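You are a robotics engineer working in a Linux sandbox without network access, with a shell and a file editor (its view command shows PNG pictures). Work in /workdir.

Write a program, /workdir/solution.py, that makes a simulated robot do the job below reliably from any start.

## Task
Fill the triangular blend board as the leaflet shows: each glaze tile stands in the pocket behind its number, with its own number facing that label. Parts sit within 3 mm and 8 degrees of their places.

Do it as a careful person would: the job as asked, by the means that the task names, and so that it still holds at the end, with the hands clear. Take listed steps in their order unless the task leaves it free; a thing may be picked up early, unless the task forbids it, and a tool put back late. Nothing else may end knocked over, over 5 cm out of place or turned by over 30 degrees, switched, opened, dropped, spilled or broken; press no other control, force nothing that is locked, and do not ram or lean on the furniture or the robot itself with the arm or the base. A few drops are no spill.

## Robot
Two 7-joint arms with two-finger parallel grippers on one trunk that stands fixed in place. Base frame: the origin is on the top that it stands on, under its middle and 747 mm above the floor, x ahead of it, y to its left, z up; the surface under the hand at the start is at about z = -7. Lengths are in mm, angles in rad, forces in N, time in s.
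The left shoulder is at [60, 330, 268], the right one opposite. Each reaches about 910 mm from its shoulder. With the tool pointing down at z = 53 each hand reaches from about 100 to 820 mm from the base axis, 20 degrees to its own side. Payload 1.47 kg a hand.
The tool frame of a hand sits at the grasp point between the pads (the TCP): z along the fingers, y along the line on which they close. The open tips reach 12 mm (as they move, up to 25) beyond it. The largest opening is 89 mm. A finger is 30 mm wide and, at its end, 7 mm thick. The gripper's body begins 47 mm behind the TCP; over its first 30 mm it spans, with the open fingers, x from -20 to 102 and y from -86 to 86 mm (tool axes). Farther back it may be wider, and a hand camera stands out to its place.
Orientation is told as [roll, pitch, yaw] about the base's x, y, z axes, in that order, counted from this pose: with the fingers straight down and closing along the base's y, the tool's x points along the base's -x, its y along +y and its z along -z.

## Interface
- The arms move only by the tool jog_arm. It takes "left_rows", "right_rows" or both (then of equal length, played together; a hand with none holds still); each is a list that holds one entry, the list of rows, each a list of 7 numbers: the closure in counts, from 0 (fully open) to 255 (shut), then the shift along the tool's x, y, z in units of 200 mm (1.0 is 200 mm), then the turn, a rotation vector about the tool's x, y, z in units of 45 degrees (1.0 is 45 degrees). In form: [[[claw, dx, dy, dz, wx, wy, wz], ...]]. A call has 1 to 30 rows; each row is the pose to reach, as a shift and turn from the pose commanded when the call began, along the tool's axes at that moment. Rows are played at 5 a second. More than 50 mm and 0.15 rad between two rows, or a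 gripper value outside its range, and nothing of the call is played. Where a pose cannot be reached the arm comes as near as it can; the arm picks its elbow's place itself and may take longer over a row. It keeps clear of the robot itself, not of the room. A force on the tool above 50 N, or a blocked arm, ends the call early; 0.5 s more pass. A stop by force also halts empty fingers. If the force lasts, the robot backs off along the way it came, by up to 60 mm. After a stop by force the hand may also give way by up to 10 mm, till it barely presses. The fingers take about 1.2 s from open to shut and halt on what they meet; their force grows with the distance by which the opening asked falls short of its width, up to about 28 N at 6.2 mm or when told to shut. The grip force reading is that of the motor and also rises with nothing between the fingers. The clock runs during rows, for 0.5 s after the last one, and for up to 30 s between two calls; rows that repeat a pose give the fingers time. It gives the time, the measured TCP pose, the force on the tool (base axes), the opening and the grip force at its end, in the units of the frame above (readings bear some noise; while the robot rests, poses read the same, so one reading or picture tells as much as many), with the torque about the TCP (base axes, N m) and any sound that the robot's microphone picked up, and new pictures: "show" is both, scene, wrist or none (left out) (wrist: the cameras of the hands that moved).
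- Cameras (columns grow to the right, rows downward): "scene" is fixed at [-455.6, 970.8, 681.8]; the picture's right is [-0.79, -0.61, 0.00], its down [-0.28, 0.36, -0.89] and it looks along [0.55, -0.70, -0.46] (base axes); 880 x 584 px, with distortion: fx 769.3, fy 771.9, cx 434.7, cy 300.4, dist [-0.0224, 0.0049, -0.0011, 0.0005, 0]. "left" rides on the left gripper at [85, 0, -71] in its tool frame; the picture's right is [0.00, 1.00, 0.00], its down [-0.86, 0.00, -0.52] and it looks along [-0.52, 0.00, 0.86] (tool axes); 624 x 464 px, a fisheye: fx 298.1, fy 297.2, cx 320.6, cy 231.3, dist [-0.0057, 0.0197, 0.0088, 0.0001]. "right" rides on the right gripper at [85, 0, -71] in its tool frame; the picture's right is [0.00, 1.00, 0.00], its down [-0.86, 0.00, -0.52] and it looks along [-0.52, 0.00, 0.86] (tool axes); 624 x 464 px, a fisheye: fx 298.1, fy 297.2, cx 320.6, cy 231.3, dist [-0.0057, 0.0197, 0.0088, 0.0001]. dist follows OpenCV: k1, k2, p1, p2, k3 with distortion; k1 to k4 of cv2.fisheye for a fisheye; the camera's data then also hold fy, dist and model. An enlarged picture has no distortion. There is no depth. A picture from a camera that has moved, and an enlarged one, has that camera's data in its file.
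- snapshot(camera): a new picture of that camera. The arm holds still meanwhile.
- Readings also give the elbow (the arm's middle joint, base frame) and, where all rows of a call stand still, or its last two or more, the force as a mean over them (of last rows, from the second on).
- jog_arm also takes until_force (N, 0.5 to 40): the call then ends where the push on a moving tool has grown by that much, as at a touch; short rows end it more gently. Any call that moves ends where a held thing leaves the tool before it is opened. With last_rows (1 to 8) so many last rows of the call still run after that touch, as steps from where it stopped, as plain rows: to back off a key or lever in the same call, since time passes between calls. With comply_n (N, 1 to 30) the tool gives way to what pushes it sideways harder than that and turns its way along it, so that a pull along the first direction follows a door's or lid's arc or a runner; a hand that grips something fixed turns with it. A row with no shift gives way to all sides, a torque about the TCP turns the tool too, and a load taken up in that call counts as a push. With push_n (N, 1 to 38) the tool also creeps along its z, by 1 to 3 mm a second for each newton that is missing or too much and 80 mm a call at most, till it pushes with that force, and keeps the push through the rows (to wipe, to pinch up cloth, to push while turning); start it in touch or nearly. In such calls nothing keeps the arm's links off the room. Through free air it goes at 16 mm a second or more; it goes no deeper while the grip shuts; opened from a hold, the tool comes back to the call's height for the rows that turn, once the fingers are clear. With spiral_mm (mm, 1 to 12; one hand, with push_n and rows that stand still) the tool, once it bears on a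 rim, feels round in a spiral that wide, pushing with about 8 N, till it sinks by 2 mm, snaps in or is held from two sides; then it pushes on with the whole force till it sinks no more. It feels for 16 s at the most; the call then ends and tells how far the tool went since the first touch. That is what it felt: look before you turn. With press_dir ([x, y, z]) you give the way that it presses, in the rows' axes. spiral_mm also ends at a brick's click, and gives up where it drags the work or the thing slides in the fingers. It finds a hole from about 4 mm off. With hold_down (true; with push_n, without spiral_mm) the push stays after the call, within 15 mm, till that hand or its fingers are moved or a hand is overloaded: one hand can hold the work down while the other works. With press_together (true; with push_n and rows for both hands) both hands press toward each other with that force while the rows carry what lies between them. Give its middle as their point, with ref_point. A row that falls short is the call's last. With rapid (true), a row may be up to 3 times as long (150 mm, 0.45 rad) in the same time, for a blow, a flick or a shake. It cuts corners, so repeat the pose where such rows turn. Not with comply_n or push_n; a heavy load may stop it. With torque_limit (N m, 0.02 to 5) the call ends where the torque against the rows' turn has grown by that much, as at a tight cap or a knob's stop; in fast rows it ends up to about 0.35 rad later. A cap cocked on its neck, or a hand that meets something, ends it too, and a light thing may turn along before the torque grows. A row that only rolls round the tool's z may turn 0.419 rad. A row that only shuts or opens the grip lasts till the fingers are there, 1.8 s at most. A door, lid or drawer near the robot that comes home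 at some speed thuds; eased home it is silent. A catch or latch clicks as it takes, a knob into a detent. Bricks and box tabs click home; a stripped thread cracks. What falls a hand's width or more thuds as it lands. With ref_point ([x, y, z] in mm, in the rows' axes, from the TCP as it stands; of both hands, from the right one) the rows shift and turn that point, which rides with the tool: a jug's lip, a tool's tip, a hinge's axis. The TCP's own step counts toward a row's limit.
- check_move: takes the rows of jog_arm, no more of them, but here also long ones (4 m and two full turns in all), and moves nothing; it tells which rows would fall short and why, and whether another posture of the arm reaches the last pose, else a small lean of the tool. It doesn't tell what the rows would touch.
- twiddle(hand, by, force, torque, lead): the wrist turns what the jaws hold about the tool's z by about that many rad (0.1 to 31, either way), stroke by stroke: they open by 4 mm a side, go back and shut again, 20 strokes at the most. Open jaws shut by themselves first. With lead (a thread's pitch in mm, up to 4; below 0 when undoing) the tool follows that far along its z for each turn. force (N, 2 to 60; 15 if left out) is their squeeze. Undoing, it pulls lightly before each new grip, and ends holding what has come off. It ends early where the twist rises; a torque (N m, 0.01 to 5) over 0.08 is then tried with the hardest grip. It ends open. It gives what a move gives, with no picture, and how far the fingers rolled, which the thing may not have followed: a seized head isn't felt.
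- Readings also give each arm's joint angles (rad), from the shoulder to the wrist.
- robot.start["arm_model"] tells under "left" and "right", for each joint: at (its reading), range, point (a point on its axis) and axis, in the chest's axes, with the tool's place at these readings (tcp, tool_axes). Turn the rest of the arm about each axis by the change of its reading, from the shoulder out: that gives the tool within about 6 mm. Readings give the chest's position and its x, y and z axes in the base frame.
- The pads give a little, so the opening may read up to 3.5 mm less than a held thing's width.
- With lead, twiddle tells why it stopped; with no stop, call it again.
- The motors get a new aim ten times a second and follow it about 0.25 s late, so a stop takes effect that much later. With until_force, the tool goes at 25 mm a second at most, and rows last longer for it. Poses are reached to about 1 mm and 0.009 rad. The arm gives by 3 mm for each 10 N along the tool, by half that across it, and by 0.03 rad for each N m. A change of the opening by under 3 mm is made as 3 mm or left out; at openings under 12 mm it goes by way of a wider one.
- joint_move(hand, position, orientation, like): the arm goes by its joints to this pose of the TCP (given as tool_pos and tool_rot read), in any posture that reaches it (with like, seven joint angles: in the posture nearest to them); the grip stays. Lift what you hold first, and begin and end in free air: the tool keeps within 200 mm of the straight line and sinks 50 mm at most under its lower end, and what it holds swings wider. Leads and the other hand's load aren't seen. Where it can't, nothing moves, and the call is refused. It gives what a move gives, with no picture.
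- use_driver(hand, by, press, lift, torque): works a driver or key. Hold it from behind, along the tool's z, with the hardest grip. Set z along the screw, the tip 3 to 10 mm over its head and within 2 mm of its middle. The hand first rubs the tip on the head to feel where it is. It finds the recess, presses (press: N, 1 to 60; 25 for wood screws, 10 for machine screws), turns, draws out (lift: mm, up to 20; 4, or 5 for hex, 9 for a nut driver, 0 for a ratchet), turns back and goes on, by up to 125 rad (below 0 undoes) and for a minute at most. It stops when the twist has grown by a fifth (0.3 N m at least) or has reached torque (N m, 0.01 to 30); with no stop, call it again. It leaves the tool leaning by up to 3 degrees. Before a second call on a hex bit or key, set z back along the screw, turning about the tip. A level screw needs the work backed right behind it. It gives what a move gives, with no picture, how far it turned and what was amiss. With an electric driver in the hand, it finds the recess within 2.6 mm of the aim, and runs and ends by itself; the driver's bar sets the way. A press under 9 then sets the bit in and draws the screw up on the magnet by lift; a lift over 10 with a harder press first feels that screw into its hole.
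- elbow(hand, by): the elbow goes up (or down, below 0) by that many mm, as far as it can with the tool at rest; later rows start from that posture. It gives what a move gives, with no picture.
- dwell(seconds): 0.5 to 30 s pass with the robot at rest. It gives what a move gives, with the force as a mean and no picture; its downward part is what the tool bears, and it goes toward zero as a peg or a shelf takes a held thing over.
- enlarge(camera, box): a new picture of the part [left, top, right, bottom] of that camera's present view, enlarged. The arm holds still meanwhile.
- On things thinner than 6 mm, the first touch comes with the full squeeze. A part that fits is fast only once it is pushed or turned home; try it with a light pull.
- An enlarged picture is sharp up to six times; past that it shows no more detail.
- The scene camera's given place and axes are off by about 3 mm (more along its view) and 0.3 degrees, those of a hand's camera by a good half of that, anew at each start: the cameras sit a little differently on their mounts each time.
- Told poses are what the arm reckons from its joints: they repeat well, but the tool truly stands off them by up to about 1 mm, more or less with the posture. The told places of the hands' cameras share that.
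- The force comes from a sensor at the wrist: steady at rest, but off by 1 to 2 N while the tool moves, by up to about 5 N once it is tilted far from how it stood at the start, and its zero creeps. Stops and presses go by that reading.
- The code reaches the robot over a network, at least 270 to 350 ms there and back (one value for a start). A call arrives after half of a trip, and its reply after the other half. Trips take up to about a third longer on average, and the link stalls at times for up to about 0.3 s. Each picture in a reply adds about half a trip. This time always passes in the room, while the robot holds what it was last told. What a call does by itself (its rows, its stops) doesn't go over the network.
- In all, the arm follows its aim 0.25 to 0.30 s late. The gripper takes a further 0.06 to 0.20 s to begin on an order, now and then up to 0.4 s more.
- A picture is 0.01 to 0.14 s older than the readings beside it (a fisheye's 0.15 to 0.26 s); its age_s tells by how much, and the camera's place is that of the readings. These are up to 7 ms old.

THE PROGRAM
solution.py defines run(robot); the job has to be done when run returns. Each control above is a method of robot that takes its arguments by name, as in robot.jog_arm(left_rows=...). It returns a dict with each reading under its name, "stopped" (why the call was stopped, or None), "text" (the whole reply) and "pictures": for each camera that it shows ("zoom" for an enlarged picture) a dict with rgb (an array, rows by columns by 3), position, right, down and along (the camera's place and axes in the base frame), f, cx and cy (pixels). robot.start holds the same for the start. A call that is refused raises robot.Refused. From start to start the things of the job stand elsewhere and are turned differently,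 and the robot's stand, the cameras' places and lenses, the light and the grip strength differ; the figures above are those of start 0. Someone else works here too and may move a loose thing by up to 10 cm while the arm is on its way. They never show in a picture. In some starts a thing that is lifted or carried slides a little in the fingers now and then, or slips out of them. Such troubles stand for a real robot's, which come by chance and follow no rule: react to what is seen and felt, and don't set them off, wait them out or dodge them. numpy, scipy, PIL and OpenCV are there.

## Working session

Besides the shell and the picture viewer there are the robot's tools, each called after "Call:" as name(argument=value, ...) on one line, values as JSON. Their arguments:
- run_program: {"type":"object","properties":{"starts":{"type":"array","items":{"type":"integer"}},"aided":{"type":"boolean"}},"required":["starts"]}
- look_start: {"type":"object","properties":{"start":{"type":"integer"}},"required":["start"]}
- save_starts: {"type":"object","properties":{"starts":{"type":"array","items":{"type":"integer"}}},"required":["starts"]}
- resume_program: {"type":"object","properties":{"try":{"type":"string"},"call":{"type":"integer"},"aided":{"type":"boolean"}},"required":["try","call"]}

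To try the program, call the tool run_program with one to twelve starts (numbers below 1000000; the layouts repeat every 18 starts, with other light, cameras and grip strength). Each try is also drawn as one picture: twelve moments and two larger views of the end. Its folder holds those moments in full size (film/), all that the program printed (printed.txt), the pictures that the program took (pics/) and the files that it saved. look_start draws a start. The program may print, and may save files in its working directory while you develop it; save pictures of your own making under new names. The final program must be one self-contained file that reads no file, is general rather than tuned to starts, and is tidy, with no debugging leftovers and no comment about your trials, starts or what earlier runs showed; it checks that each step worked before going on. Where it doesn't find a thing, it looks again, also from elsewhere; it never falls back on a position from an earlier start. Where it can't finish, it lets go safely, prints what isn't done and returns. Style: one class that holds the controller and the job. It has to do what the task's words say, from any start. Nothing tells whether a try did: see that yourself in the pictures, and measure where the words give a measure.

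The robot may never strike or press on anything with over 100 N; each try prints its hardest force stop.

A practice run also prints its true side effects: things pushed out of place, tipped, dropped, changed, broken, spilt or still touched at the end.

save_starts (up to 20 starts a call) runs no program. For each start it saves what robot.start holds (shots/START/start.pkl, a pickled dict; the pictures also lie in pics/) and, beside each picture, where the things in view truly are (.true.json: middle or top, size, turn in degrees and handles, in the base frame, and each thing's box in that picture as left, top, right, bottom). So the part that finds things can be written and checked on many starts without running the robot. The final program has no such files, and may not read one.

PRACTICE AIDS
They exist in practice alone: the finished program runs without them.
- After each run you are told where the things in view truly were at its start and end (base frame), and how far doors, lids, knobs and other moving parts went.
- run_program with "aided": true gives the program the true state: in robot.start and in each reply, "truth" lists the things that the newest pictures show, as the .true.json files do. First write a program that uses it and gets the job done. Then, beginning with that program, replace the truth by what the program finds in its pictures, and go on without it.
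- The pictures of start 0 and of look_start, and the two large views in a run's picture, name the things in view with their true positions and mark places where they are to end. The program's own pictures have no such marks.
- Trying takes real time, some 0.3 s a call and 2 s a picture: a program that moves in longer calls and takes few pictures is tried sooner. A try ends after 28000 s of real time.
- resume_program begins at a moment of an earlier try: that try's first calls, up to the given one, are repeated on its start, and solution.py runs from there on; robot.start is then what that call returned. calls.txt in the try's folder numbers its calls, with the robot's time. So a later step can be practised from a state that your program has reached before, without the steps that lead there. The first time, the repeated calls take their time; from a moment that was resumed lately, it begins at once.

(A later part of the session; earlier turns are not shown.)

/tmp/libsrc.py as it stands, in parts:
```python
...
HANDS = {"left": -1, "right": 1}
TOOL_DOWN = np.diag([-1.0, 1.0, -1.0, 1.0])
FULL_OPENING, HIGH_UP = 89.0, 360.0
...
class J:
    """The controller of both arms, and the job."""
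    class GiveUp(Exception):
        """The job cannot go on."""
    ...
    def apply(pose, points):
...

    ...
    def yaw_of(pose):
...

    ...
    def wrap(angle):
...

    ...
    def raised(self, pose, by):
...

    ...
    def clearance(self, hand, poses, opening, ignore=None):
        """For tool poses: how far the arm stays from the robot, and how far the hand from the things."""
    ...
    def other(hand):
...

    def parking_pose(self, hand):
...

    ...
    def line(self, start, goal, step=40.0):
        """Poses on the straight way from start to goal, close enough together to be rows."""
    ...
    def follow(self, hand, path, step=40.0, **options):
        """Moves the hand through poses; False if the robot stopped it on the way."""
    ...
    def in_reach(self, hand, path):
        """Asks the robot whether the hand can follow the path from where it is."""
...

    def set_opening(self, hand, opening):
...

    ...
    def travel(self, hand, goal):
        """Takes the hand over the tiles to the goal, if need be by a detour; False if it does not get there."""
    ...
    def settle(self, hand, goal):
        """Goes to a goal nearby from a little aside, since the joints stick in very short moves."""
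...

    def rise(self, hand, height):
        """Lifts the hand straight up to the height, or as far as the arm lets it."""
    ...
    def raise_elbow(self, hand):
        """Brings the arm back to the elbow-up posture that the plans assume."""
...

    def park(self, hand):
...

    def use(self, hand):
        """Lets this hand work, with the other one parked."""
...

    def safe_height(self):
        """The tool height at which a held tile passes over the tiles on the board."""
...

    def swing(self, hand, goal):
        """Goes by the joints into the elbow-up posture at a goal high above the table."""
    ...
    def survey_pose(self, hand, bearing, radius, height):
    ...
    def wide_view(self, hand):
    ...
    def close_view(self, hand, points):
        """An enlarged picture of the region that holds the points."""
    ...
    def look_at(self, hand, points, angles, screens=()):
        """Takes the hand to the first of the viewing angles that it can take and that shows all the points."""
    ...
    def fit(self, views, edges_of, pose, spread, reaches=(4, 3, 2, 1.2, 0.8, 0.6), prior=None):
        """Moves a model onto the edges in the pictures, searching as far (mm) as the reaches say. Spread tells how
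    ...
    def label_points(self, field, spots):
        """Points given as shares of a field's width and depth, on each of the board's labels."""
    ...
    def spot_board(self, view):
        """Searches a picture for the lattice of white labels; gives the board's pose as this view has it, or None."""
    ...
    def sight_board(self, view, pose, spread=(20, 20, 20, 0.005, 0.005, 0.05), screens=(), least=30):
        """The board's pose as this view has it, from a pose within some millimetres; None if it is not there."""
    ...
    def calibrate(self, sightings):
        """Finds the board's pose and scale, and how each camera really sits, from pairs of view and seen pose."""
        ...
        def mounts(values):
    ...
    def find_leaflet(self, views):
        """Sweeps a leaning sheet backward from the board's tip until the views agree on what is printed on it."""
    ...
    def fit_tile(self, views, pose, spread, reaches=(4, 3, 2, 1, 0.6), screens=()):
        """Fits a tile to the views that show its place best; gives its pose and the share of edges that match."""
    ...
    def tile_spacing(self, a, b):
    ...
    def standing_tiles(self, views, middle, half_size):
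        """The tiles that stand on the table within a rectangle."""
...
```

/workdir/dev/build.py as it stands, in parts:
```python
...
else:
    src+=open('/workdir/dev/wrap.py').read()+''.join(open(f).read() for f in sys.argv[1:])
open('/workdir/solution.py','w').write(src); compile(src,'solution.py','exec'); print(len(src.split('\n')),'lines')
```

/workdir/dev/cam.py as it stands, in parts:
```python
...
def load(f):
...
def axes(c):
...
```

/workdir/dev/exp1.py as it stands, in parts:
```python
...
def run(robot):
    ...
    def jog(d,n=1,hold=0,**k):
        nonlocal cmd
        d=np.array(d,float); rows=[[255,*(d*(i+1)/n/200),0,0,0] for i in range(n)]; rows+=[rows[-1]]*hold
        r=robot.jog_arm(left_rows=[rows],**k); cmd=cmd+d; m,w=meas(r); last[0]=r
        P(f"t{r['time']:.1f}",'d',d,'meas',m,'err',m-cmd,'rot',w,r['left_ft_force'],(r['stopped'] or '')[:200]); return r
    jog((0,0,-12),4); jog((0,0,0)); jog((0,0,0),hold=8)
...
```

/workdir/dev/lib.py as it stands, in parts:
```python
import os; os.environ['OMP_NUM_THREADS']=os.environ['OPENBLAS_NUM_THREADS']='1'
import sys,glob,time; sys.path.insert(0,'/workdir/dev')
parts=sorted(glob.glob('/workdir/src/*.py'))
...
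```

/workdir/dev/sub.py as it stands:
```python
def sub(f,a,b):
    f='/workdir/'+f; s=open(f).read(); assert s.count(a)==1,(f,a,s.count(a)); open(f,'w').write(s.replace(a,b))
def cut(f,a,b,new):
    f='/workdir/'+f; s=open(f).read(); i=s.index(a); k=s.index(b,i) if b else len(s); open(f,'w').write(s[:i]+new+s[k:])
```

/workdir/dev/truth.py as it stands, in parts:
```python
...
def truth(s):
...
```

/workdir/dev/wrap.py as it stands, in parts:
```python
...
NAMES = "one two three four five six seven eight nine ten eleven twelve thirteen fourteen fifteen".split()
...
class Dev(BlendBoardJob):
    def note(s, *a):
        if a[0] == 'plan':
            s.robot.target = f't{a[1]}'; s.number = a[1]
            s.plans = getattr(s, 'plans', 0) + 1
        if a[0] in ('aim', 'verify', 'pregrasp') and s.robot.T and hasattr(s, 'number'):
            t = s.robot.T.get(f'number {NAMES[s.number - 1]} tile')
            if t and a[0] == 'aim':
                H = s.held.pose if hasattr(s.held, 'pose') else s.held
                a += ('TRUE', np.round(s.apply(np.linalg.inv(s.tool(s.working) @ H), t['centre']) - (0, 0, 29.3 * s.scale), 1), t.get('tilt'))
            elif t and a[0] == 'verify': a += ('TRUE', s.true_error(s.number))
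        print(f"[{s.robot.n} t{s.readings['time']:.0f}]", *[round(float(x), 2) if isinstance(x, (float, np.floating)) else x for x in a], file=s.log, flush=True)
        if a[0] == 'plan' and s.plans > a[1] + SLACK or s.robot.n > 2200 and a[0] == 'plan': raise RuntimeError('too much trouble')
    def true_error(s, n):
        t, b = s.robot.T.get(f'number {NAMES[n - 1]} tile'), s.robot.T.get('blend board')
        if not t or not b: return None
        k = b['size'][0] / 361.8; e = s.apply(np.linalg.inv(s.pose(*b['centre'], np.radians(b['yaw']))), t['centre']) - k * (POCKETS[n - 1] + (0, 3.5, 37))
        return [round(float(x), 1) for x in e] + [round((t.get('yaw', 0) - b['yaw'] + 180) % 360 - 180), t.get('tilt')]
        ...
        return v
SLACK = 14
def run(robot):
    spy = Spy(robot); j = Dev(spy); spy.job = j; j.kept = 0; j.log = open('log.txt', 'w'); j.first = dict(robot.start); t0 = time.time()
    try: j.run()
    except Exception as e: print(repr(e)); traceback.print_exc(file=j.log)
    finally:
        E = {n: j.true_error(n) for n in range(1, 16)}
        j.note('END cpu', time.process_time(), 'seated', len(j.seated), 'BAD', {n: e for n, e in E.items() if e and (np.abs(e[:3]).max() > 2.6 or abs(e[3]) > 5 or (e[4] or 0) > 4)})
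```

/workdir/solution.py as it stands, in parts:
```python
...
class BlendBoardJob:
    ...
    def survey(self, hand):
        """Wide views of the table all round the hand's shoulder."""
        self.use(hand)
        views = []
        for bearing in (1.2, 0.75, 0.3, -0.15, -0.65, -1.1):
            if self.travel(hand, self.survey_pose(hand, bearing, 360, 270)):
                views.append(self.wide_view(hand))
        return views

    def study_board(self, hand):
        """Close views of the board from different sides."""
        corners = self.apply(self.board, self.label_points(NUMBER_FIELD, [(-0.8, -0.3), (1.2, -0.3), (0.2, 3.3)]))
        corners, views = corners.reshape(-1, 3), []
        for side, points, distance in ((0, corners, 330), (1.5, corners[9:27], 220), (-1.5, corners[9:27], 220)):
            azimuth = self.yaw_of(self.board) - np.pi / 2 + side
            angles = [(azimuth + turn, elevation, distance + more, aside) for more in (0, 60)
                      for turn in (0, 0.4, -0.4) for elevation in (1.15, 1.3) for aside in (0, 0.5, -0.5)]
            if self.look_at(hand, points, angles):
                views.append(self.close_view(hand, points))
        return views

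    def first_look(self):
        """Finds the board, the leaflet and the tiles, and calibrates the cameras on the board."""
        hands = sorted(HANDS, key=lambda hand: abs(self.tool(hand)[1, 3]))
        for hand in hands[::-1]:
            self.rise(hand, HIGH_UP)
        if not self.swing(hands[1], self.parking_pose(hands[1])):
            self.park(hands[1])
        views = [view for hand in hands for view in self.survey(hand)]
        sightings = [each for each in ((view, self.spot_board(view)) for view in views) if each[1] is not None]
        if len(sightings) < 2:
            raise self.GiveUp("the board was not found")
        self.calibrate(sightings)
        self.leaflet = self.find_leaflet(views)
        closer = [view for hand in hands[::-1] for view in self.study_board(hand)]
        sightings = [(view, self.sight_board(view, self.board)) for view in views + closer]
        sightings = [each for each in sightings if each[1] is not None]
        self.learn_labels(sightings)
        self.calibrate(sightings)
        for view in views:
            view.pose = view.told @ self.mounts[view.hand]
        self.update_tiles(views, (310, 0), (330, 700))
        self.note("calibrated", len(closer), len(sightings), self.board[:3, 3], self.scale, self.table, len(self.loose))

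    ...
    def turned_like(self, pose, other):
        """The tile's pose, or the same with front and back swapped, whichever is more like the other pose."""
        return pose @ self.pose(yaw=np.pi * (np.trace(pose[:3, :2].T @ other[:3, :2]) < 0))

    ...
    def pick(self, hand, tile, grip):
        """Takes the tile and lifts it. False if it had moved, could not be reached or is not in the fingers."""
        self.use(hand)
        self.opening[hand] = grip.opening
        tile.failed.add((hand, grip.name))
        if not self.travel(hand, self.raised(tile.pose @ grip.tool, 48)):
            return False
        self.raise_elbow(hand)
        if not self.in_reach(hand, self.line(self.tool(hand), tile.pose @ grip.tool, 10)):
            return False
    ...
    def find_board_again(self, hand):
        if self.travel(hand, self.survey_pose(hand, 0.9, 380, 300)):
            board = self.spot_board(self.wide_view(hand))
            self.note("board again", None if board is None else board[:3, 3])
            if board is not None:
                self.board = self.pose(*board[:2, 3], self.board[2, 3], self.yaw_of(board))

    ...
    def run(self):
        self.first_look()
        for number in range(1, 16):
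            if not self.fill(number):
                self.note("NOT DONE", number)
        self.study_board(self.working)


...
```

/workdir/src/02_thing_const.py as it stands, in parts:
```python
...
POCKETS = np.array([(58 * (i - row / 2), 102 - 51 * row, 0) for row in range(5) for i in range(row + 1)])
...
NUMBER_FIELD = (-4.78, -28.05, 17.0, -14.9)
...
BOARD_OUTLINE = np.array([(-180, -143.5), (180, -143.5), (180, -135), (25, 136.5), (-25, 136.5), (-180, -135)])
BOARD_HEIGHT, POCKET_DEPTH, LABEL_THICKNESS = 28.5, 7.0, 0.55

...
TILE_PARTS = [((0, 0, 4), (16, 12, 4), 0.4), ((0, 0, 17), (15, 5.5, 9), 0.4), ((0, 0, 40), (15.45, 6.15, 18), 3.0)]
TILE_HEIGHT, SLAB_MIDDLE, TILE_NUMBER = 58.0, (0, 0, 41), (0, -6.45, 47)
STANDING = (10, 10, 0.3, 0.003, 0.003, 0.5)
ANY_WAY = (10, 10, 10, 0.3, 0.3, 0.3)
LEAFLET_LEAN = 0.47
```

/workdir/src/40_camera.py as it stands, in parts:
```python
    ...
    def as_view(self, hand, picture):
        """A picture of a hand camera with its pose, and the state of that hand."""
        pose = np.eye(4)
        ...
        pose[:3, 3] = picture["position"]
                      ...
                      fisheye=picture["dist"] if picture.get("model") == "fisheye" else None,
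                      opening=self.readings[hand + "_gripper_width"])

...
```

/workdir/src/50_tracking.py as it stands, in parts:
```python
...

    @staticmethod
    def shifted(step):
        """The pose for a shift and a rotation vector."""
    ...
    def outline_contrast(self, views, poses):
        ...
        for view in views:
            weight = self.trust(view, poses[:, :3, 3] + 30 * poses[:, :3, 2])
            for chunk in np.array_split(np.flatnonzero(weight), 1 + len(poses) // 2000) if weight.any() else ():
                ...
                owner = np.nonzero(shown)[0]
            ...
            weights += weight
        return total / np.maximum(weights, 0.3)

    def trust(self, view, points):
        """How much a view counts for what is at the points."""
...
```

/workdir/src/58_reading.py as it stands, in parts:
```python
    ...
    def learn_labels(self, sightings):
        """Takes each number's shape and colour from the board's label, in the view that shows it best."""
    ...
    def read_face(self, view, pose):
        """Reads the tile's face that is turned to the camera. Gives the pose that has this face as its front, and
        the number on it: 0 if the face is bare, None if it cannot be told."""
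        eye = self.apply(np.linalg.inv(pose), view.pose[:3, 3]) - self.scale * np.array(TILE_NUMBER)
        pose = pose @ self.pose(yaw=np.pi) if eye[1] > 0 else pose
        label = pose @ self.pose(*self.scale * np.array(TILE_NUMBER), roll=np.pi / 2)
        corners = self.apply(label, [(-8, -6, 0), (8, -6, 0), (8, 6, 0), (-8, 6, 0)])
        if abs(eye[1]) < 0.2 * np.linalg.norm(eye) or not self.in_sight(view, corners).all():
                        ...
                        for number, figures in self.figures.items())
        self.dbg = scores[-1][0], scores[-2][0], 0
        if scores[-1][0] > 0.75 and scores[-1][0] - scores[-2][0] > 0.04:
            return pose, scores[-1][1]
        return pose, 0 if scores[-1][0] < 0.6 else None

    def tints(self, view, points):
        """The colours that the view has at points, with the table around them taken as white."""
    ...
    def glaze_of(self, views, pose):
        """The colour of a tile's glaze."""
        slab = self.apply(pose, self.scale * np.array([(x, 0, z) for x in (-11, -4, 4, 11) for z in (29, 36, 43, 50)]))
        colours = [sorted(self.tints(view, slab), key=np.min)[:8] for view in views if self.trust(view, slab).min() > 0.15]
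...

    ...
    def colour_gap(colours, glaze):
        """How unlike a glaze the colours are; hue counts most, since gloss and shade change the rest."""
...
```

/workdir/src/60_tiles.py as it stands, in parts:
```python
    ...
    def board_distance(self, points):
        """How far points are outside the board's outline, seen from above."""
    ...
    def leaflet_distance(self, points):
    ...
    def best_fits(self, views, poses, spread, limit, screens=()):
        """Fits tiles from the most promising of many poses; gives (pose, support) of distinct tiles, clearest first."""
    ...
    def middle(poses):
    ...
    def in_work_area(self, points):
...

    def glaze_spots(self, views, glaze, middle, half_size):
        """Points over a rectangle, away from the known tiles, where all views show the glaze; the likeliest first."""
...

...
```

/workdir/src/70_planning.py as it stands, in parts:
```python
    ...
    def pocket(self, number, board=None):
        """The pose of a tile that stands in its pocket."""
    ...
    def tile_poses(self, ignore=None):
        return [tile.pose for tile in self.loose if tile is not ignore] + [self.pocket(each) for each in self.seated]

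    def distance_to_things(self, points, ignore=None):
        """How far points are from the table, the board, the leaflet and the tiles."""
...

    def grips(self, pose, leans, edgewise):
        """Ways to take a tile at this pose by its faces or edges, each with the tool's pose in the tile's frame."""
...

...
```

View /tmp/s.png

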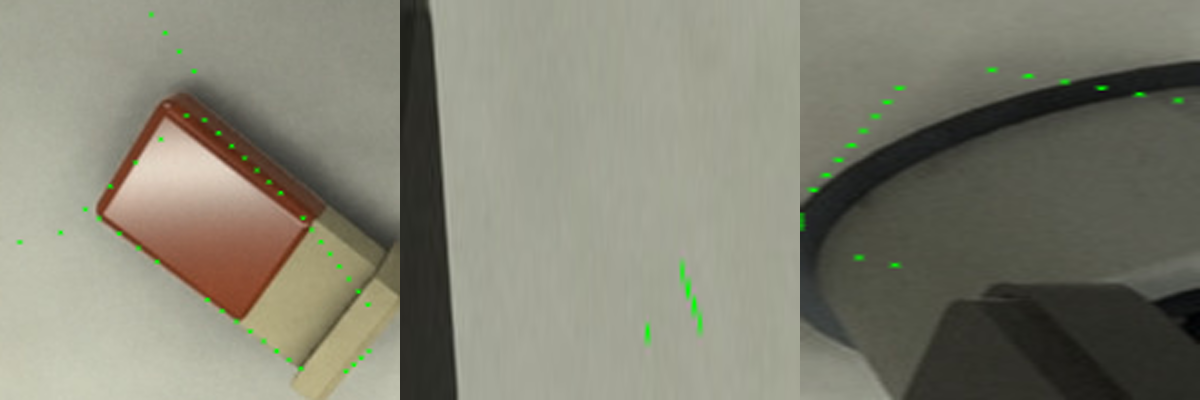

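```bash
cd /workdir && cat > /tmp/ed.py <<'EOF'
import sys; sys.path.insert(0,'/workdir/dev')
from sub import sub,cut
cut('src/60_tiles.py','    def glaze_spots(',None,'''    def glaze_match(self, views, glaze, points):
        """How well the views agree that there is this glaze at the points, from 0 to 1."""
        total, weights = np.zeros((2, *points.shape[:-1]))
        for view in views:
            weight = self.trust(view, points)
            if weight.any():
                gap = self.colour_gap(self.tints(view, points[weight > 0]), glaze)
                total[weight > 0] += weight[weight > 0] / (1 + (gap / 4) ** 2)
                weights += weight
        return total / np.maximum(weights, 2)

    def glaze_spots(self, views, glaze, middle, half_size):
        """Points over a rectangle, away from the known tiles, where the views show the glaze; the likeliest first."""
        steps = [np.arange(m - h, m + h, 5.0) for m, h in zip([*middle, self.table + 44], [*half_size, 40])]
        grid = np.stack(np.meshgrid(*steps), axis=-1)
        match = (self.glaze_match(views, glaze, grid) * self.in_work_area(grid)) ** 2
        match[match > 0.02] *= self.distance_to_things(grid[match > 0.02]) > 2
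        match = ndimage.gaussian_filter(match, (1.5, 1.5, 1), mode="nearest")
        peaks = (match == ndimage.maximum_filter(match, (5, 5, 15))) & (match > 0.04)
        return grid[peaks][np.argsort(-match[peaks])]

    def lowest_point(self, poses):
        corners = [np.add(middle, np.multiply(half, signs)) for middle, half, _ in TILE_PARTS
                   for signs in itertools.product((-1, 1), repeat=3)]
        return poses[..., 2, 3] + self.scale * (poses[..., 2, :3] @ np.transpose(corners)).min(axis=-1)

    def stray_tile(self, views, glaze, middle, half_size):
        """The pose of a tile with this glaze that stands, lies or leans in any way within a rectangle; or None."""
        turns = [self.pose(yaw=yaw, pitch=tilt) @ self.pose(yaw=spin, z=-40 * self.scale)
                 for tilt in np.arange(0, 2.3, 0.325) for spin in np.arange(8) * np.pi / 8
                 for yaw in np.linspace(0, 2 * np.pi, int(24 * np.sin(tilt)) + 1, endpoint=False)]
        shifts, found = np.array(list(itertools.product(range(-8, 9, 4), repeat=2))), []
        for spot in self.glaze_spots(views, glaze, middle, half_size)[:6]:
            outside = self.board_distance(spot)
            floors = [self.table] * int(outside > -20) + [self.board[2, 3] - 1] * int(outside < 20)
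            poses = np.tile(turns, (len(floors), len(shifts), 1, 1, 1))
            poses[..., :2, 3] += (spot[:2] + shifts)[:, None]
            poses[..., 2, 3] += np.reshape(floors, (-1, 1, 1)) - self.lowest_point(poses)
            poses = poses[np.abs(poses[..., 2, 3] + 40 * poses[..., 2, 2] - spot[2]) < 18]
            for pose, support in self.best_fits(views, poses, ANY_WAY, 10, self.tile_poses()):
                slab = self.apply(pose, self.scale * SLAB_POINTS)
                if self.distance_to_things(slab).min() > 1 and np.abs(self.lowest_point(pose) - floors).min() < 8:
                    found.append((support + 0.5 * self.glaze_match(views, glaze, slab).mean(), pose))
            if any(merit > 1 for merit, _ in found):
                break
        self.note("stray", [(self.middle(pose).round().tolist(), round(float(merit), 2)) for merit, pose in found])
        return max([(0.75, None), *found], key=lambda each: each[0])[1]

''')
sub('src/02_thing_const.py','TILE_HEIGHT, SLAB_MIDDLE, TILE_NUMBER = 58.0, (0, 0, 41), (0, -6.45, 47)','TILE_HEIGHT, TILE_NUMBER = 58.0, np.array([0, -6.45, 47])\nSLAB_POINTS = np.array([(x, 0, z) for x in (-11, -4, 4, 11) for z in (29, 36, 43, 50)])')
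sub('src/58_reading.py','self.scale * np.array([(x, 0, z) for x in (-11, -4, 4, 11) for z in (29, 36, 43, 50)]))','self.scale * SLAB_POINTS)')
s=open('/workdir/src/58_reading.py').read().replace('np.array(TILE_NUMBER)','TILE_NUMBER'); open('/workdir/src/58_reading.py','w').write(s)
sub('src/50_tracking.py','poses[:, :3, 3] + 30 * poses[:, :3, 2]','self.middle(poses)')
sub('src/50_tracking.py','        return total / np.maximum(weights, 0.3)\n','        return total / np.maximum(weights, min(1.5, 0.4 * len(views)))\n')
cut('src/40_camera.py','    @staticmethod\n    def rays','    @staticmethod\n    def sample','')
cut('src/70_planning.py','    def grips(',None,'''    def stands_on_table(self, pose):
        return pose[2, 2] > 0.99 and abs(pose[2, 3] - self.table) < 4

    def grips(self, pose, leans, axes):
        """Ways to take a tile by its edges (axis 0) or faces (axis 1), each with the tile's pose in the tool frame."""
        slab, found = self.apply(pose, (0, 0, 44 * self.scale)), []
        floor = self.board[2, 3] if self.board_distance(slab) < 10 else self.table
        for axis, sign, lean in itertools.product(axes, (1, -1), leans):
            closing = sign * pose[:3, axis]
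            if abs(closing[2]) < 0.72:
                tool = self.pose(yaw=np.arctan2(-closing[0], closing[1]), roll=np.arcsin(closing[2]))
                tool = tool @ self.pose(pitch=lean) @ TOOL_DOWN
                tool[:3, 3] = slab - 8 * tool[:3, 2]
                width = 2 * TILE_PARTS[2][1][axis] * self.scale
                tips = self.apply(tool, [(x, side * (width / 2 + 15), 25) for x in (-15, 15) for side in (-1, 1)])
                tool[2, 3] += max(0.0, floor + 2.5 - tips[:, 2].min())
                found.append(Record(name=(axis, sign, lean), held=np.linalg.inv(tool) @ pose, axis=axis, sign=sign,
                                    lean=lean, width=width, opening=width + 18))
        return found

    def margins(self, hand, poses, opening, ignore):
        """How much room is to spare at tool poses and above them; below zero there is too little."""
        poses = np.asarray(poses)
        above = poses.copy()
        above[:, 2, 3] = self.safe_height()
        robot, things = self.clearance(hand, np.vstack([poses, self.raised(poses, 30), above]), opening, ignore)
        return np.minimum(robot - 4, 2 * (things - 3)).reshape(3, -1).min(axis=0)

    def stretch(self, hand, pose):
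        """A cost for working far from the hand's own shoulder."""
        return 0.06 * max(0, np.hypot(*(pose[:2, 3] - self.arms[hand].shoulder[:2])) - 430)

    def holds(self, tile, poses, axes, least):
        """The pairs of hand and grip that have the least margin with the tile at each of the poses, best first."""
        found = []
        for hand, axis in itertools.product(HANDS, axes):
            grips = [grip for grip in self.grips(poses[0], LEANS, [axis]) if (hand, grip.name) not in tile.failed]
            if grips:
                tools = [pose @ np.linalg.inv(grip.held) for pose in poses for grip in grips]
                margins = self.margins(hand, tools, grips[0].opening, tile).reshape(len(poses), -1).min(axis=0)
                ease = 2 * (hand == self.working) + 4 * axis - sum(self.stretch(hand, pose) for pose in poses)
                found += [(min(margin, 20) - 25 * abs(grip.lean) + ease - grip.sign, hand, grip)
                          for grip, margin in zip(grips, margins) if margin > least]
        return [each[1:] for each in sorted(found, key=lambda each: -each[0])]

    def direct_holds(self, tile, pose, number):
        """The holds that take the tile from this pose into its pocket."""
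        return self.holds(tile, [pose, self.pocket(number)], [1], 4) if self.stands_on_table(pose) else []

    def lifting_holds(self, tile, pose):
        """The holds that lift the tile at all; the tight ones come last."""
        roomy = self.holds(tile, [pose], [0, 1], -1)
        tight = self.holds(tile, [pose], [0, 1], -14)
        return roomy + [(hand, grip) for hand, grip in tight if not any(h == hand and g.name == grip.name for h, g in roomy)]

    def free_spots(self, tile):
        """Places on the table with room for a tile and the fingers, the handiest first."""
        x, y = np.meshgrid(np.arange(150, 481, 30.0), np.arange(-510, 511, 30.0))
        spots = np.dstack([x, y, np.full_like(x, self.table)]).reshape(-1, 3)
        room = np.minimum(self.board_distance(spots) + 15, self.leaflet_distance(spots) - 30)
        for pose in self.tile_poses(tile):
            room = np.minimum(room, np.linalg.norm((spots - self.middle(pose))[:, :2], axis=1) - 15)
        reach = [np.hypot(*(spots - arm.shoulder)[:, :2].T) for arm in self.arms.values()]
        merit = np.minimum(room, 80) - 0.1 * np.abs(np.subtract(reach, 400)).sum(axis=0)
        chosen = []
        for spot in spots[room > 45][np.argsort(-merit[room > 45])]:
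            if all(np.linalg.norm(spot - other) > 80 for other in chosen):
                chosen.append(spot)
        return chosen

    def resting_places(self, hand, tile, grip, attitude):
        """The poses on free spots of the table, in this attitude, in which the hand can leave the tile."""
        if (attitude @ np.linalg.inv(grip.held))[2, 2] > -0.5:
            return []
        yaws = self.yaw_of(self.board) + np.pi / 6 * np.array([0, 1, -1, 2, -2, 3, -3, 4, -4, 5, -5, 6])
        poses = [self.pose(*spot, yaw) @ attitude for spot in self.free_spots(tile) for yaw in yaws]
        margins = self.margins(hand, poses @ np.linalg.inv(grip.held), grip.opening, tile) if poses else []
        return [pose for pose, margin in zip(poses, margins) if margin > (8 if attitude[2, 2] > 0.5 else -1)]

    def plan(self, tile, number):
        """The next move of the tile toward its pocket: hand, grip and resting places (none to go straight in)."""
        for hand, grip in self.direct_holds(tile, tile.pose, number) if tile.number else ():
            return hand, grip, []
        lifts, fallback = self.lifting_holds(tile, tile.pose), None
        moves = ((hand, grip, self.resting_places(hand, tile, grip, np.eye(4))) for hand, grip in lifts)
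        for hand, grip, places in itertools.islice((move for move in moves if move[2]), 8):
            fallback = fallback or (hand, grip, places)
            for index, pose in enumerate(places[:24]):
                if self.direct_holds(Record(**{**vars(tile), "failed": ()}), pose, number):
                    return hand, grip, places[index:]
        for hand, grip in () if fallback else lifts:
            lying = self.pose(roll=1.69) if grip.axis == 0 else self.pose(pitch=np.pi / 2)
            lying = lying @ self.pose(yaw=np.pi * (lying[2, :3] @ tile.pose[2, :3] < 0), z=-30)
            places = self.resting_places(hand, tile, grip, self.raised(lying, -self.lowest_point(lying)))
            for index, pose in enumerate(places[:24]):
                if any(self.resting_places(h, tile, g, np.eye(4)) for h, g in self.holds(tile, [pose], [grip.axis], -1)):
                    return hand, grip, places[index:]
        return fallback

''')
sub('src/70_planning.py','self.direct_holds(Record(**{**vars(tile), "failed": ()}), pose, number)','self.direct_holds(tile, pose, number)')
sub('src/70_planning.py','''            grips = [grip for grip in self.grips(poses[0], LEANS, [axis]) if (hand, grip.name) not in tile.failed]
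''','''            failed = tile.failed if poses[0] is tile.pose else ()
            grips = [grip for grip in self.grips(poses[0], axis) if (hand, grip.name) not in failed]
''')
sub('src/70_planning.py','def grips(self, pose, leans, axes)','def grips(self, pose, axis)')
sub('src/70_planning.py','for axis, sign, lean in itertools.product(axes, (1, -1), leans)','for sign, lean in itertools.product((1, -1), 0.15 * np.arange(-7, 8))')
EOF
python3 /tmp/ed.py; cat dev/truth.py | head -40; ls shots | tr '\n' ' '
```

```text
import json,glob,pickle,numpy as np
NAMES="one two three four five six seven eight nine ten eleven twelve thirteen fourteen fifteen".split()
def truth(s):
    T={}
    for f in glob.glob(f'/workdir/shots/{s}/pics/*.true.json'):
        for t in json.load(open(f))['things']:
            n=t['name']
            if n.startswith('number '): n=NAMES.index(n.split()[1])+1
            T[n]=t
    return T
if __name__=='__main__':
    for s in range(18):
        T=truth(s); st=pickle.load(open(f'/workdir/shots/{s}/start.pkl','rb'))
        print('---',s,st['left_tool_pos'],st['right_tool_pos'],st['left_tool_rot'],st['right_tool_rot'], st['pictures']['scene']['position'])
        for k,t in T.items():
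            if isinstance(k,str): print('  ',k,t['centre'],t['size'],t['yaw'],t['tilt'],t['foot_top_z'])
        print('  ',' '.join(f"{k}:({T[k]['centre'][0]:.0f},{T[k]['centre'][1]:.0f},{T[k]['yaw']:.0f})" for k in range(1,16) if k in T))
        print('  ',set((tuple(T[k]['size']),T[k]['tilt']) for k in range(1,16) if k in T))
0 1 10 11 12 13 14 15 16 17 2 3 4 5 6 7 8 9 
```

```bash
cd /workdir && cat > src/80_job.py <<'EOF'
    # ---------------------------------------------------------------- keeping track of things

    def survey(self, hand):
        """Wide views of the table all round the hand's shoulder."""
        self.use(hand)
        views = []
        for bearing in (1.2, 0.75, 0.3, -0.15, -0.65, -1.1):
            if self.travel(hand, self.survey_pose(hand, bearing, 360, 270)):
                views.append(self.wide_view(hand))
        return views

    def study_board(self, hand):
        """Close views of the board from different sides."""
        corners = self.apply(self.board, self.label_points(NUMBER_FIELD, [(-0.8, -0.3), (1.2, -0.3), (0.2, 3.3)]))
        corners, views = corners.reshape(-1, 3), []
        for side, points, distance in ((0, corners, 330), (1.5, corners[9:27], 220), (-1.5, corners[9:27], 220)):
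            azimuth = self.yaw_of(self.board) - np.pi / 2 + side
            angles = [(azimuth + turn, elevation, distance + more, aside) for more in (0, 60)
                      for turn in (0, 0.4, -0.4) for elevation in (1.15, 1.3) for aside in (0, 0.5, -0.5)]
            if self.look_at(hand, points, angles):
                views.append(self.close_view(hand, points))
        return views

    def views_around(self, middle, radius):
        """Close views of a part of the table from up to four sides."""
        offsets, middle = radius * np.array([(1, 0, 0), (-1, 0, 0), (0, 1, 0), (0, -1, 0)]), np.r_[middle, self.table + 30]
        views = {}
        for hand in sorted(HANDS, key=lambda hand: abs(np.hypot(*(middle - self.arms[hand].shoulder)[:2]) - 330)
                           - 100 * (hand == self.working)):
            for azimuth in (1.0, 2.4, -2.4, -1.0):
                angles = [(azimuth + turn, elevation, distance, aside) for aside in (0, 0.5, -0.5, 1, -1)
                          for distance in (250, 320) for turn in (0, 0.4, -0.4) for elevation in (1.05, 1.25)]
                if azimuth not in views and self.look_at(hand, middle + offsets / 3, angles):
                    views[azimuth] = self.close_view(hand, middle + offsets)
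            if len(views) > 2:
                break
        return list(views.values())

    def first_look(self):
        """Finds the board, the leaflet and the tiles, and calibrates the cameras on the board."""
        hands = sorted(HANDS, key=lambda hand: abs(self.tool(hand)[1, 3]))
        for hand in hands[::-1]:
            self.rise(hand, HIGH_UP)
        if not self.swing(hands[1], self.parking_pose(hands[1])):
            self.park(hands[1])
        views = [view for hand in hands for view in self.survey(hand)]
        sightings = [each for each in ((view, self.spot_board(view)) for view in views) if each[1] is not None]
        if len(sightings) < 2:
            raise self.GiveUp("the board was not found")
        self.calibrate(sightings)
        self.leaflet = self.find_leaflet(views)
        closer = [view for hand in hands[::-1] for view in self.study_board(hand)]
        sightings = [(view, self.sight_board(view, self.board)) for view in views + closer]
        sightings = [each for each in sightings if each[1] is not None]
        self.learn_labels(sightings)
        self.calibrate(sightings)
        for view in views:
            view.pose = view.told @ self.mounts[view.hand]
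        for pose, support in self.standing_tiles(views, *WHOLE_TABLE)[:len(POCKETS)]:
            self.add_tile(self.turned_like(pose, self.board), self.glaze_of(views, pose))
        self.note("calibrated", len(closer), len(sightings), self.board[:3, 3], self.scale, self.table, len(self.loose), support)

    def add_tile(self, pose, glaze, number=None, lost=False):
        self.loose.append(Record(pose=pose, glaze=glaze, number=number, lost=lost, failed=set()))
        return self.loose[-1]

    def forget(self, tile):
        self.loose = [each for each in self.loose if each is not tile]

    def turned_like(self, pose, other):
        """The tile's pose, or the same with front and back swapped, whichever is more like the other pose."""
        return pose @ self.pose(yaw=np.pi * (np.trace(pose[:3, :2].T @ other[:3, :2]) < 0))

    def track_board(self, view, screens=()):
        """Follows the board where it has shifted by some millimetres; False if the view does not show it there."""
        seen = self.sight_board(view, self.board, (5, 5, 0.3, 0.002, 0.002, 0.01), screens, least=11)
        if seen is not None:
            self.board = self.pose(*seen[:2, 3], self.board[2, 3], self.yaw_of(seen))
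        return seen is not None

    def find_board_again(self):
        """Looks for the board all over the table, in case it was moved."""
        for hand in [self.working] + [self.other(self.working)] * (self.held is None):
            for view in self.survey(hand):
                seen = self.spot_board(view)
                if seen is not None:
                    self.note("board again", seen[:3, 3])
                    self.board = self.pose(*seen[:2, 3], self.board[2, 3], self.yaw_of(seen))
                    return

    def is_gone(self, views, pose):
        """Whether the views show that there is no tile at this pose."""
        slab = self.apply(pose, self.scale * SLAB_POINTS)
        watching = [view for view in views if self.trust(view, slab).min() > 0.5]
        self.dbg = round(float(self.fit_tile(watching, pose, IN_PLACE, (1.5, 1, 0.6), self.tile_poses())[1]), 2)
        return (len(watching) >= min(2, len(views)) > 0
                and self.fit_tile(watching, pose, IN_PLACE, (1.5, 1, 0.6), self.tile_poses())[1] < 0.5)

    def update_tiles(self, views, middle, half_size):
        """Notes which tiles the views no longer show in their places, and looks for them within a rectangle."""
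        if any(self.track_board(view) for view in views):
            for number in [each for each in self.seated if self.is_gone(views, self.pocket(each))]:
                self.note("UNSEATED", number)
                self.seated.remove(number)
                self.add_tile(self.pocket(number), self.glazes[number], number, lost=True)
        for tile in self.loose:
            tile.lost = tile.lost or self.is_gone(views, tile.pose)
        for tile in self.loose:
            pose = self.stray_tile(views, tile.glaze, middle, half_size) if tile.lost else None
            if pose is None:
                continue
            pose = self.turned_like(pose, self.board)
            if tile.number and np.less(self.gap(pose, self.pocket(tile.number)), (2.5, 0.08)).all():
                self.seated.add(tile.number)
                self.forget(tile)
            elif self.stands_on_table(pose):
                pose = self.turned_like(self.pose(*pose[:2, 3], self.table, self.yaw_of(pose)), tile.pose)
            tile.failed = tile.failed if self.gap(pose, tile.pose)[0] < 3 else set()
            tile.pose, tile.number, tile.lost = pose, None, False

    def search(self, tile):
        """Looks for a lost tile round where it last was, then all over the table; forgets it if it is nowhere."""
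        self.update_tiles(self.views_around(tile.pose[:2, 3], 150), tile.pose[:2, 3], (170, 170))
        if tile.lost:
            views = self.survey(self.working) + self.survey(self.other(self.working))
            for spot in self.glaze_spots(views, tile.glaze, *WHOLE_TABLE)[:3]:
                if tile.lost:
                    self.update_tiles(self.views_around(spot[:2], 80), spot[:2], (70, 70))
        if tile.lost:
            self.forget(tile)

    def likeliest(self, number):
        """The loose tile that was read as this number, else the one that its colour speaks for, else one to seek."""
        known = {tile.number: tile for tile in self.loose}
        if number in known:
            return known[number]
        tiles = [tile for tile in self.loose if tile.number is None]
        numbers = [each for each in self.glazes if each not in known and each not in self.seated]
        costs = np.array([[min(self.colour_gap(tile.glaze, self.glazes[each]), 12) for tile in tiles] for each in numbers])
        for row, column in zip(*linear_sum_assignment(costs)):
            if numbers[row] == number:
                return tiles[column]
        return self.add_tile(self.pocket(number), self.glazes[number], lost=True)

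    def inspect(self, tile, number):
        """Looks closely at a standing tile, from both sides if need be, to place it exactly and to read it."""
        for _ in range(3):
            holds = self.direct_holds(tile, tile.pose, number) or self.lifting_holds(tile)
            hands = sorted(HANDS, key=lambda hand: not holds or hand != holds[0][0])
            points = self.apply(tile.pose, self.scale * np.array([(-9, -7, 41), (9, -7, 41), (0, -7, 54), (0, -12, 8)]))
            front = self.yaw_of(tile.pose) - np.pi / 2
            angles = [(front + turn, elevation, distance, aside) for aside in (0, 0.5, -0.5, 1, -1, 1.5, -1.5)
                      for distance in (190, 270) for turn in (0.5, -0.5, 0, 0.9, -0.9) for elevation in (0.95, 1.12)]
            hand = next((hand for hand in hands if self.look_at(hand, points, angles, self.tile_poses(tile))), None)
            if hand is None:
                return
            view = self.close_view(hand, self.middle(tile.pose) + 45 * STAR)
            pose, support = self.fit_tile([view], tile.pose, STANDING, screens=self.tile_poses(tile))
            if support < 0.7:
                pose, support = max([(pose, support), *self.standing_tiles([view], tile.pose[:2, 3], (14, 14))],
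                                    key=lambda each: each[1])
            if support < 0.55:
                tile.lost = True
                return
            pose, tile.number = self.read_face(view, self.pose(*pose[:2, 3], self.table, self.yaw_of(pose)))
            self.note("read", support, tile.number, self.dbg)
            tile.pose = pose if tile.number else pose @ self.pose(yaw=np.pi)
            if tile.number:
                return

    # ---------------------------------------------------------------- handling

    def holding(self):
        """Whether the tile that was taken is still between the fingers."""
        return self.held is not None and -5 < self.readings[self.working + "_gripper_width"] - self.held.grip.width < 2.5

    def pick(self, hand, tile, grip):
        """Takes the tile and lifts it. False if it had moved, could not be reached or is not in the fingers."""
        self.use(hand)
        self.opening[hand], goal = grip.opening, tile.pose @ np.linalg.inv(grip.held)
        tile.failed.add((hand, grip.name))
        if not self.travel(hand, self.raised(goal, 48)):
            return False
        self.raise_elbow(hand)
        if not self.in_reach(hand, self.line(self.tool(hand), goal, 10)):
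            return False
        view = self.close_view(hand, self.middle(tile.pose) + 40 * STAR)
        spread = (3, 3, 0.1, 0.002, 0.002, 0.05) if self.stands_on_table(tile.pose) else IN_PLACE
        pose, support = self.fit_tile([view], tile.pose, spread, screens=self.tile_poses(tile))
        self.note("pregrasp", support, (np.linalg.inv(tile.pose) @ pose)[:3, 3])
        tile.lost, goal = True, pose @ np.linalg.inv(grip.held)
        if support > 0.55 and self.settle(hand, self.raised(goal, 42)) and self.follow(hand, [goal], 10, until_force=5):
            self.set_opening(hand, 0)
            self.held = Record(tile=tile, grip=grip, pose=grip.held.copy())
            self.held.pose[::2, 3] += (np.linalg.inv(self.tool(hand)) @ goal)[::2, 3]
            self.note("grasp", self.readings[hand + "_gripper_width"], self.readings[hand + "_ft_force"],
                      (np.linalg.inv(self.tool(hand)) @ goal)[:3, 3])  #~
            if self.holding():
                tile.failed = set()
                return self.rise(hand, self.safe_height()) and self.holding()
            self.let_go(hand)
        self.rise(hand, self.safe_height())
        return False

    def let_go(self, hand):
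        self.set_opening(hand, self.held.grip.opening)
        self.held = None
        self.rise(hand, self.tool(hand)[2, 3] + 55)

    def lower(self, hand, by):
        """Sinks gently until the held tile bears on something."""
        self.follow(hand, [self.raised(self.tool(hand), -by)], max(2, by / 25), until_force=3)

    def put_down(self, hand, places):
        """Leaves the held tile at the first of these poses that can be reached and is free."""
        for pose in places:
            goal = pose @ np.linalg.inv(self.held.pose)
            if self.holding() and self.travel(hand, self.raised(goal, 12)):
                self.lower(hand, 20)
                if self.holding() and self.gap(self.tool(hand), goal)[0] < 10:
                    self.held.tile.pose, self.held.tile.lost = pose, False
                    self.let_go(hand)
                    return

    def aim(self, hand, number):
        """Sees the held tile and its pocket in one picture. Gives the tool pose that puts the one into the other,
        or None if the board is not there, and how far the tile has slid down in the fingers."""
        gripped, before = self.tool(hand) @ self.held.pose, self.board
        view = self.close_view(hand, np.vstack([self.apply(self.pocket(number), self.scale * AROUND_POCKET),
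                                                self.apply(gripped, [(0, 0, 0), (0, 0, 62)])]))
        tile, support = self.fit([view], partial(self.tile_edges, on_table=False), gripped,
                                 (0.3, 1.5, 3, 0.002, 0.003, 0.002), (3, 2, 1.2, 0.8, 0.6))
        slide = (np.linalg.inv(gripped) @ tile)[:3, 3] * (support > 0.6)
        seen = self.track_board(view, [tile])
        self.note("aim", support, slide, seen and (np.linalg.inv(self.pocket(number, before)) @ self.pocket(number))[:3, 3])
        return self.pocket(number) @ np.linalg.inv(self.held.pose @ self.pose(*slide)) if seen else None, -slide[2]

    def seat(self, hand, number):
        """Carries the held tile to its pocket and lowers it in; False if it does not get to the pocket's floor."""
        goal, depth = self.pocket(number) @ np.linalg.inv(self.held.pose), POCKET_DEPTH * self.scale
        if not self.travel(hand, self.raised(goal, TILE_HEIGHT * self.scale + 12)):
            return False
        self.raise_elbow(hand)
        goal, _ = self.aim(hand, number)
        if goal is None:
            self.find_board_again()
            return False
        for _ in range(3):
            if not (self.holding() and self.settle(hand, self.raised(goal, depth + 12))):
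                return False
            closer, slid = self.aim(hand, number)
            goal = goal if closer is None else closer
            self.settle(hand, self.raised(goal, depth + 5))
            self.lower(hand, depth + 11)
            height = (self.tool(hand) - goal)[2, 3]
            self.note("down", (np.linalg.inv(goal @ self.held.pose) @ self.tool(hand) @ self.held.pose)[:3, 3])
            if self.holding() and depth / 2 < height + slid / 2 and height < depth + 4:
                self.follow(hand, [self.tool(hand)] * 3, push_n=6, spiral_mm=3, press_dir=(-goal[2, :3]).tolist())
                self.note("spiral", (np.linalg.inv(goal @ self.held.pose) @ self.tool(hand) @ self.held.pose)[:3, 3],
                          self.gap(goal, self.tool(hand))[1], self.readings[hand + "_ft_force"])  #~
            if (self.tool(hand) - goal)[2, 3] < max(depth, height) - depth / 2:
                return self.holding()
            self.rise(hand, goal[2, 3] + depth + 12)
        return False

    def leave_seated(self, hand, number):
        """Lets go of the tile in its pocket and checks that it stands there."""
        self.forget(self.held.tile)
        self.seated.add(number)
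        self.let_go(hand)
        pocket = self.pocket(number)
        view = self.close_view(hand, self.apply(pocket, self.scale * np.vstack([AROUND_POCKET, (0, 0, 75)])))
        if not self.track_board(view) or self.is_gone([view], self.pocket(number)):
            self.note("DOUBT", self.dbg)
            self.update_tiles(self.views_around(pocket[:2, 3], 100), pocket[:2, 3], (100, 100))
        self.note("verify", self.dbg if isinstance(self.dbg, float) else 0, (np.linalg.inv(pocket) @ self.pocket(number))[:3, 3])

    def move(self, tile, number, hand, grip, places):
        """Takes the tile into its pocket, or to one of the places if there are any."""
        self.note("plan", number, tile.number, not places, hand, *grip.name, tile.pose[:3, 3], tile.pose[2, 2], *[p[:3, 3] for p in places[:1]])
        if self.pick(hand, tile, grip) and not places:
            if self.seat(hand, number) or (self.holding() and self.seat(hand, number)):
                self.leave_seated(hand, number)
        if self.holding():
            self.put_down(hand, (places or self.resting_places(hand, tile, grip, np.eye(4)))[::5][:3] + [tile.pose])
        if self.holding():
            raise self.GiveUp("there is no way to put a tile down")
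        if self.held:
            self.note("DROPPED", self.tool(hand)[:3, 3])
            tile.pose, self.held = self.tool(hand) @ self.held.pose, None

    # ---------------------------------------------------------------- the job

    def fill(self, number):
        """Gets the tile with this number into its pocket, after dealing with tiles that fell or went missing."""
        for _ in range(20):
            if number in self.seated:
                return
            urgent = [tile for tile in self.loose if tile.lost or self.board_distance(self.middle(tile.pose)) < 0]
            tile = urgent[0] if urgent else self.likeliest(number)
            if not tile.lost and not tile.number and self.stands_on_table(tile.pose):
                self.inspect(tile, number)
            if tile.lost:
                self.search(tile)
            elif tile.number in (number, None):
                plan = self.plan(tile, number)
                if plan is None:
                    tile = min(self.loose, key=lambda other: self.tile_spacing(other.pose, tile.pose) or np.inf)
                    plan = self.plan(tile, number)
                if plan is None:
                    break
                self.move(tile, number, *plan)
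        self.note("NOT DONE", number)

    def check_board(self):
        """Looks at the whole board; tiles that no longer stand in their pockets count as loose again."""
        views = self.views_around(self.board[:2, 3], 170)
        if not any(self.track_board(view) for view in views):
            self.find_board_again()
            views = self.views_around(self.board[:2, 3], 170)
        self.update_tiles(views, self.board[:2, 3], (200, 200))

    def clear_hands(self):
        """Sets down whatever is still held and takes the working hand up and away from the things."""
        if self.holding():
            self.lower(self.working, self.tool(self.working)[2, 3] - self.table)
            self.let_go(self.working)
        if self.working:
            self.rise(self.working, self.safe_height() + 60)

    def run(self):
        numbers = range(1, len(POCKETS) + 1)
        try:
            self.first_look()
            for _ in range(2):
                for number in numbers:
                    self.fill(number)
                self.check_board()
                if self.seated.issuperset(numbers):
                    break
        except (self.GiveUp, self.robot.Refused) as reason:
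            print("Stopped early:", reason)
        finally:
            self.clear_hands()
        missing = [number for number in numbers if number not in self.seated]
        print(f"Not done: tiles {missing} are not in their pockets." if missing else "All tiles stand in their pockets.")
EOF
cat > /tmp/ed.py <<'EOF'
import sys; sys.path.insert(0,'/workdir/dev')
from sub import sub,cut
P='src/70_planning.py'
sub(P,'return [tile.pose for tile in self.loose if tile is not ignore] + [self.pocket(each) for each in self.seated]','loose = [tile.pose for tile in self.loose if tile is not ignore and not tile.lost]\n        return loose + [self.pocket(number) for number in self.seated]')
cut(P,'    def lifting_holds','    def free_spots','''    def lifting_holds(self, tile):
        """The holds that lift the tile at all; the tight ones come last."""
        holds = self.holds(tile, [tile.pose], [0, 1], -1) + self.holds(tile, [tile.pose], [0, 1], -14)
        return list({(hand, grip.name): (hand, grip) for hand, grip in holds}.values())

''')
sub(P,'if tile.number else ()','if tile.number == number else ()')
sub(P,'self.direct_holds(tile, tile.pose, number) if','self.direct_holds(tile, tile.pose, number) if')
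sub(P,'self.lifting_holds(tile, tile.pose)','self.lifting_holds(tile)')
sub('src/58_reading.py','''        if scores[-1][0] > 0.75 and scores[-1][0] - scores[-2][0] > 0.04:
            return pose, scores[-1][1]
        return pose, 0 if scores[-1][0] < 0.6 else None
''','''        return pose, scores[-1][1] if scores[-1][0] > max(0.75, scores[-2][0] + 0.04) else None
''')
sub('src/58_reading.py','the number on it: 0 if the face is bare, None if it cannot be told.','the number on it, or None if it shows none clearly.')
sub('src/58_reading.py','self.dbg = scores[-1][0], scores[-2][0], 0','self.dbg = np.array([scores[-1][0], scores[-2][0]])')
sub('src/58_reading.py','''        corners = self.apply(label''','''        self.dbg = None
        corners = self.apply(label''')
cut('src/02_thing_const.py','STANDING =',None,'''LEAFLET_LEAN = 0.47

# How far a fitted tile may be off its first guess, along and about its axes.
STANDING = (10, 10, 0.3, 0.003, 0.003, 0.5)
IN_PLACE = (0.7, 0.7, 0.5, 0.01, 0.01, 0.02)
ANY_WAY = (10, 10, 10, 0.3, 0.3, 0.3)

# Regions to look at: the middle and half size of the work area, points round a pocket, and six directions.
WHOLE_TABLE = (310, 0), (330, 700)
AROUND_POCKET = np.array([(50, 0, 7), (-50, 0, 7), (0, 40, 7), (0, -80, 7)])
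STAR = np.vstack([np.eye(3), -np.eye(3)])
''')
sub('src/02_thing_const.py','28.5, 7.0, 0.55','28.5, 6.6, 0.55')
sub('dev/wrap.py','''    def true_error(''','''    def follow(s, hand, path, step=40.0, **o):
        if DROP and not o and step == 40 and s.holding() and s.drops < 7 and s.gap(s.tool(hand), list(path)[-1])[0] > 40 and s.rng.random() < DROP * (1 if len(path) > 1 else .6):
            path = list(path) if len(path) > 1 else s.line(s.tool(hand), path[0], 10); s.drops += 1
            super().follow(hand, path[:max(1, int(len(path) * s.rng.uniform(.3, 1)))], step)
            s.set_opening(hand, s.held.grip.opening); s.rise(hand, 220); s.set_opening(hand, 0); s.note('TESTDROP'); return False
        return super().follow(hand, path, step, **o)
    def true_error(''')
sub('dev/wrap.py','SLACK = 14','SLACK = 25; DROP = 0')
sub('dev/wrap.py','j.kept = 0;','j.kept = j.drops = 0; j.rng = np.random.default_rng(int(1000 * abs(robot.start["left_tool_pos"][0])));')
sub('dev/wrap.py',"        if a[0] in ('aim',","        if a[0] == 'stray' and s.robot.T and hasattr(s, 'number'):\n            t = s.robot.T.get(f'number {NAMES[s.number - 1]} tile'); a += ('TRUE', t['centre'], t.get('tilt'))\n        if a[0] in ('aim',")
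EOF
python3 /tmp/ed.py; python3 dev/build.py
cat > dev/t_plan.py <<'EOF'
import sys; sys.path.insert(0,'/workdir/dev')
from lib import *
from truth import truth
from multiprocessing import Pool
def f(s):
    T=truth(s)
    for p in glob.glob(f'/workdir/runs/*_start{s}/v/017.pkl'):
        for k,t in pickle.load(open(p,'rb'))['truth'].items(): T[NAMES.index(k.split()[1])+1 if k.startswith('number') else k]=t
    j=J(Record(start=pickle.load(open(f'/workdir/shots/{s}/start.pkl','rb')))); b=T['blend board']; j.scale=k=b['size'][0]/361.8; j.table=b['foot_top_z'][0]
    j.board=j.pose(*b['centre'][:2],j.table+28.5*k,np.radians(b['yaw']))@j.pose(y=3.5*k)
    j.leaflet=Record(pose=j.board@j.pose(0,136.5*k+30,-28.5*k,roll=-.47),left=-250,right=250)
    tiles={n:j.add_tile(j.pose(*T[n]['centre'][:2],j.table,np.radians(T[n]['yaw'])),None,n) for n in range(1,16) if n in T}; out=f'{s}: '; t0=time.time()
    for n in range(1,16):
        t=tiles.get(n)
        for _ in range(4 if t else 0):
            p=j.plan(t,n)
            if p is None: out+=f'{n}:NONE '; break
            h,g,pl=p; j.working=h; m=j.margins(h,[e@np.linalg.inv(g.held) for e in (t.pose,pl[0] if pl else j.pocket(n))],g.opening,t)
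            if pl or abs(g.lean)>.35 or m.min()<8: out+=f"{n}{'R' if pl else ''}:{h[0]}{g.axis}{g.lean:+.2f}({m[0]:.0f},{m[1]:.0f}) "
            if not pl: break
            t.pose=pl[0]
        if t: j.forget(t)
        j.seated.add(n)
    return out+f'{time.time()-t0:.0f}s'
for o in Pool(2).map(f,[int(a) for a in sys.argv[1:]] or range(18)): print(o)
EOF
python3 dev/t_plan.py
```

```text
1443 linesmultiprocessing.pool.RemoteTraceback: 
"""
Traceback (most recent call last):
  File "/workdir/dev/t_plan.py", line 9, in f
    j=J(Record(start=pickle.load(open(f'/workdir/shots/{s}/start.pkl','rb')))); b=T['blend board']; j.scale=k=b['size'][0]/361.8; j.table=b['foot_top_z'][0]
                                                                                  ~^^^^^^^^^^^^^^^
KeyError: 'blend board'
"""

The above exception was the direct cause of the following exception:

Traceback (most recent call last):
  File "/workdir/dev/t_plan.py", line 25, in <module>
    for o in Pool(2).map(f,[int(a) for a in sys.argv[1:]] or range(18)): print(o)
             ~~~~~~~~~~~^^^^^^^^^^^^^^^^^^^^^^^^^^^^^^^^^^^^^^^^^^^^^^^
KeyError: 'blend board'
```

```bash
cd /workdir && sed -i "s/^    j=J(Record(start=pickle/    if 'blend board' not in T: return f'{s}: no board'\n&/" dev/t_plan.py && python3 dev/t_plan.py 2>&1 | tail -20
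```

```text
0: 7:l1+0.75(21,32) 2s
1: 2:l1+1.05(14,26) 2s
2: 5:l1+0.45(33,5) 12:l1+0.45(26,5) 2s
3: 5:l1+0.60(19,5) 10:r1+0.00(7,20) 12:l1-0.60(19,5) 14:l1+0.00(8,20) 2s
4: 7:l1-0.45(20,27) 2s
5: no board
6: 6R:r0+0.30(24,45) 14R:r1-0.15(44,42) 15:r1-0.45(19,27) 3s
7: 5:l1+0.60(19,5) 2s
8: 1s
9: 5R:l0-0.45(22,42) 7:r1+0.00(6,17) 9:l1+0.30(6,8) 2s
10: no board
11: 2:r1-0.75(16,28) 5:l1+0.45(15,6) 12:l1+0.45(9,6) 2s
12: no board
13: 7R:r0-0.15(2,47) 10:r1-0.45(39,26) 14R:r1-0.45(39,38) 14:l1-0.30(40,7) 15:r1-0.60(37,25) 3s
14: no board
15: 5:r1+0.60(5,4) 12R:l0-0.30(54,54) 14:r1-0.60(45,4) 2s
16: no board
17: 4:r1-0.60(31,31) 5R:l0-0.45(24,51) 3s
```

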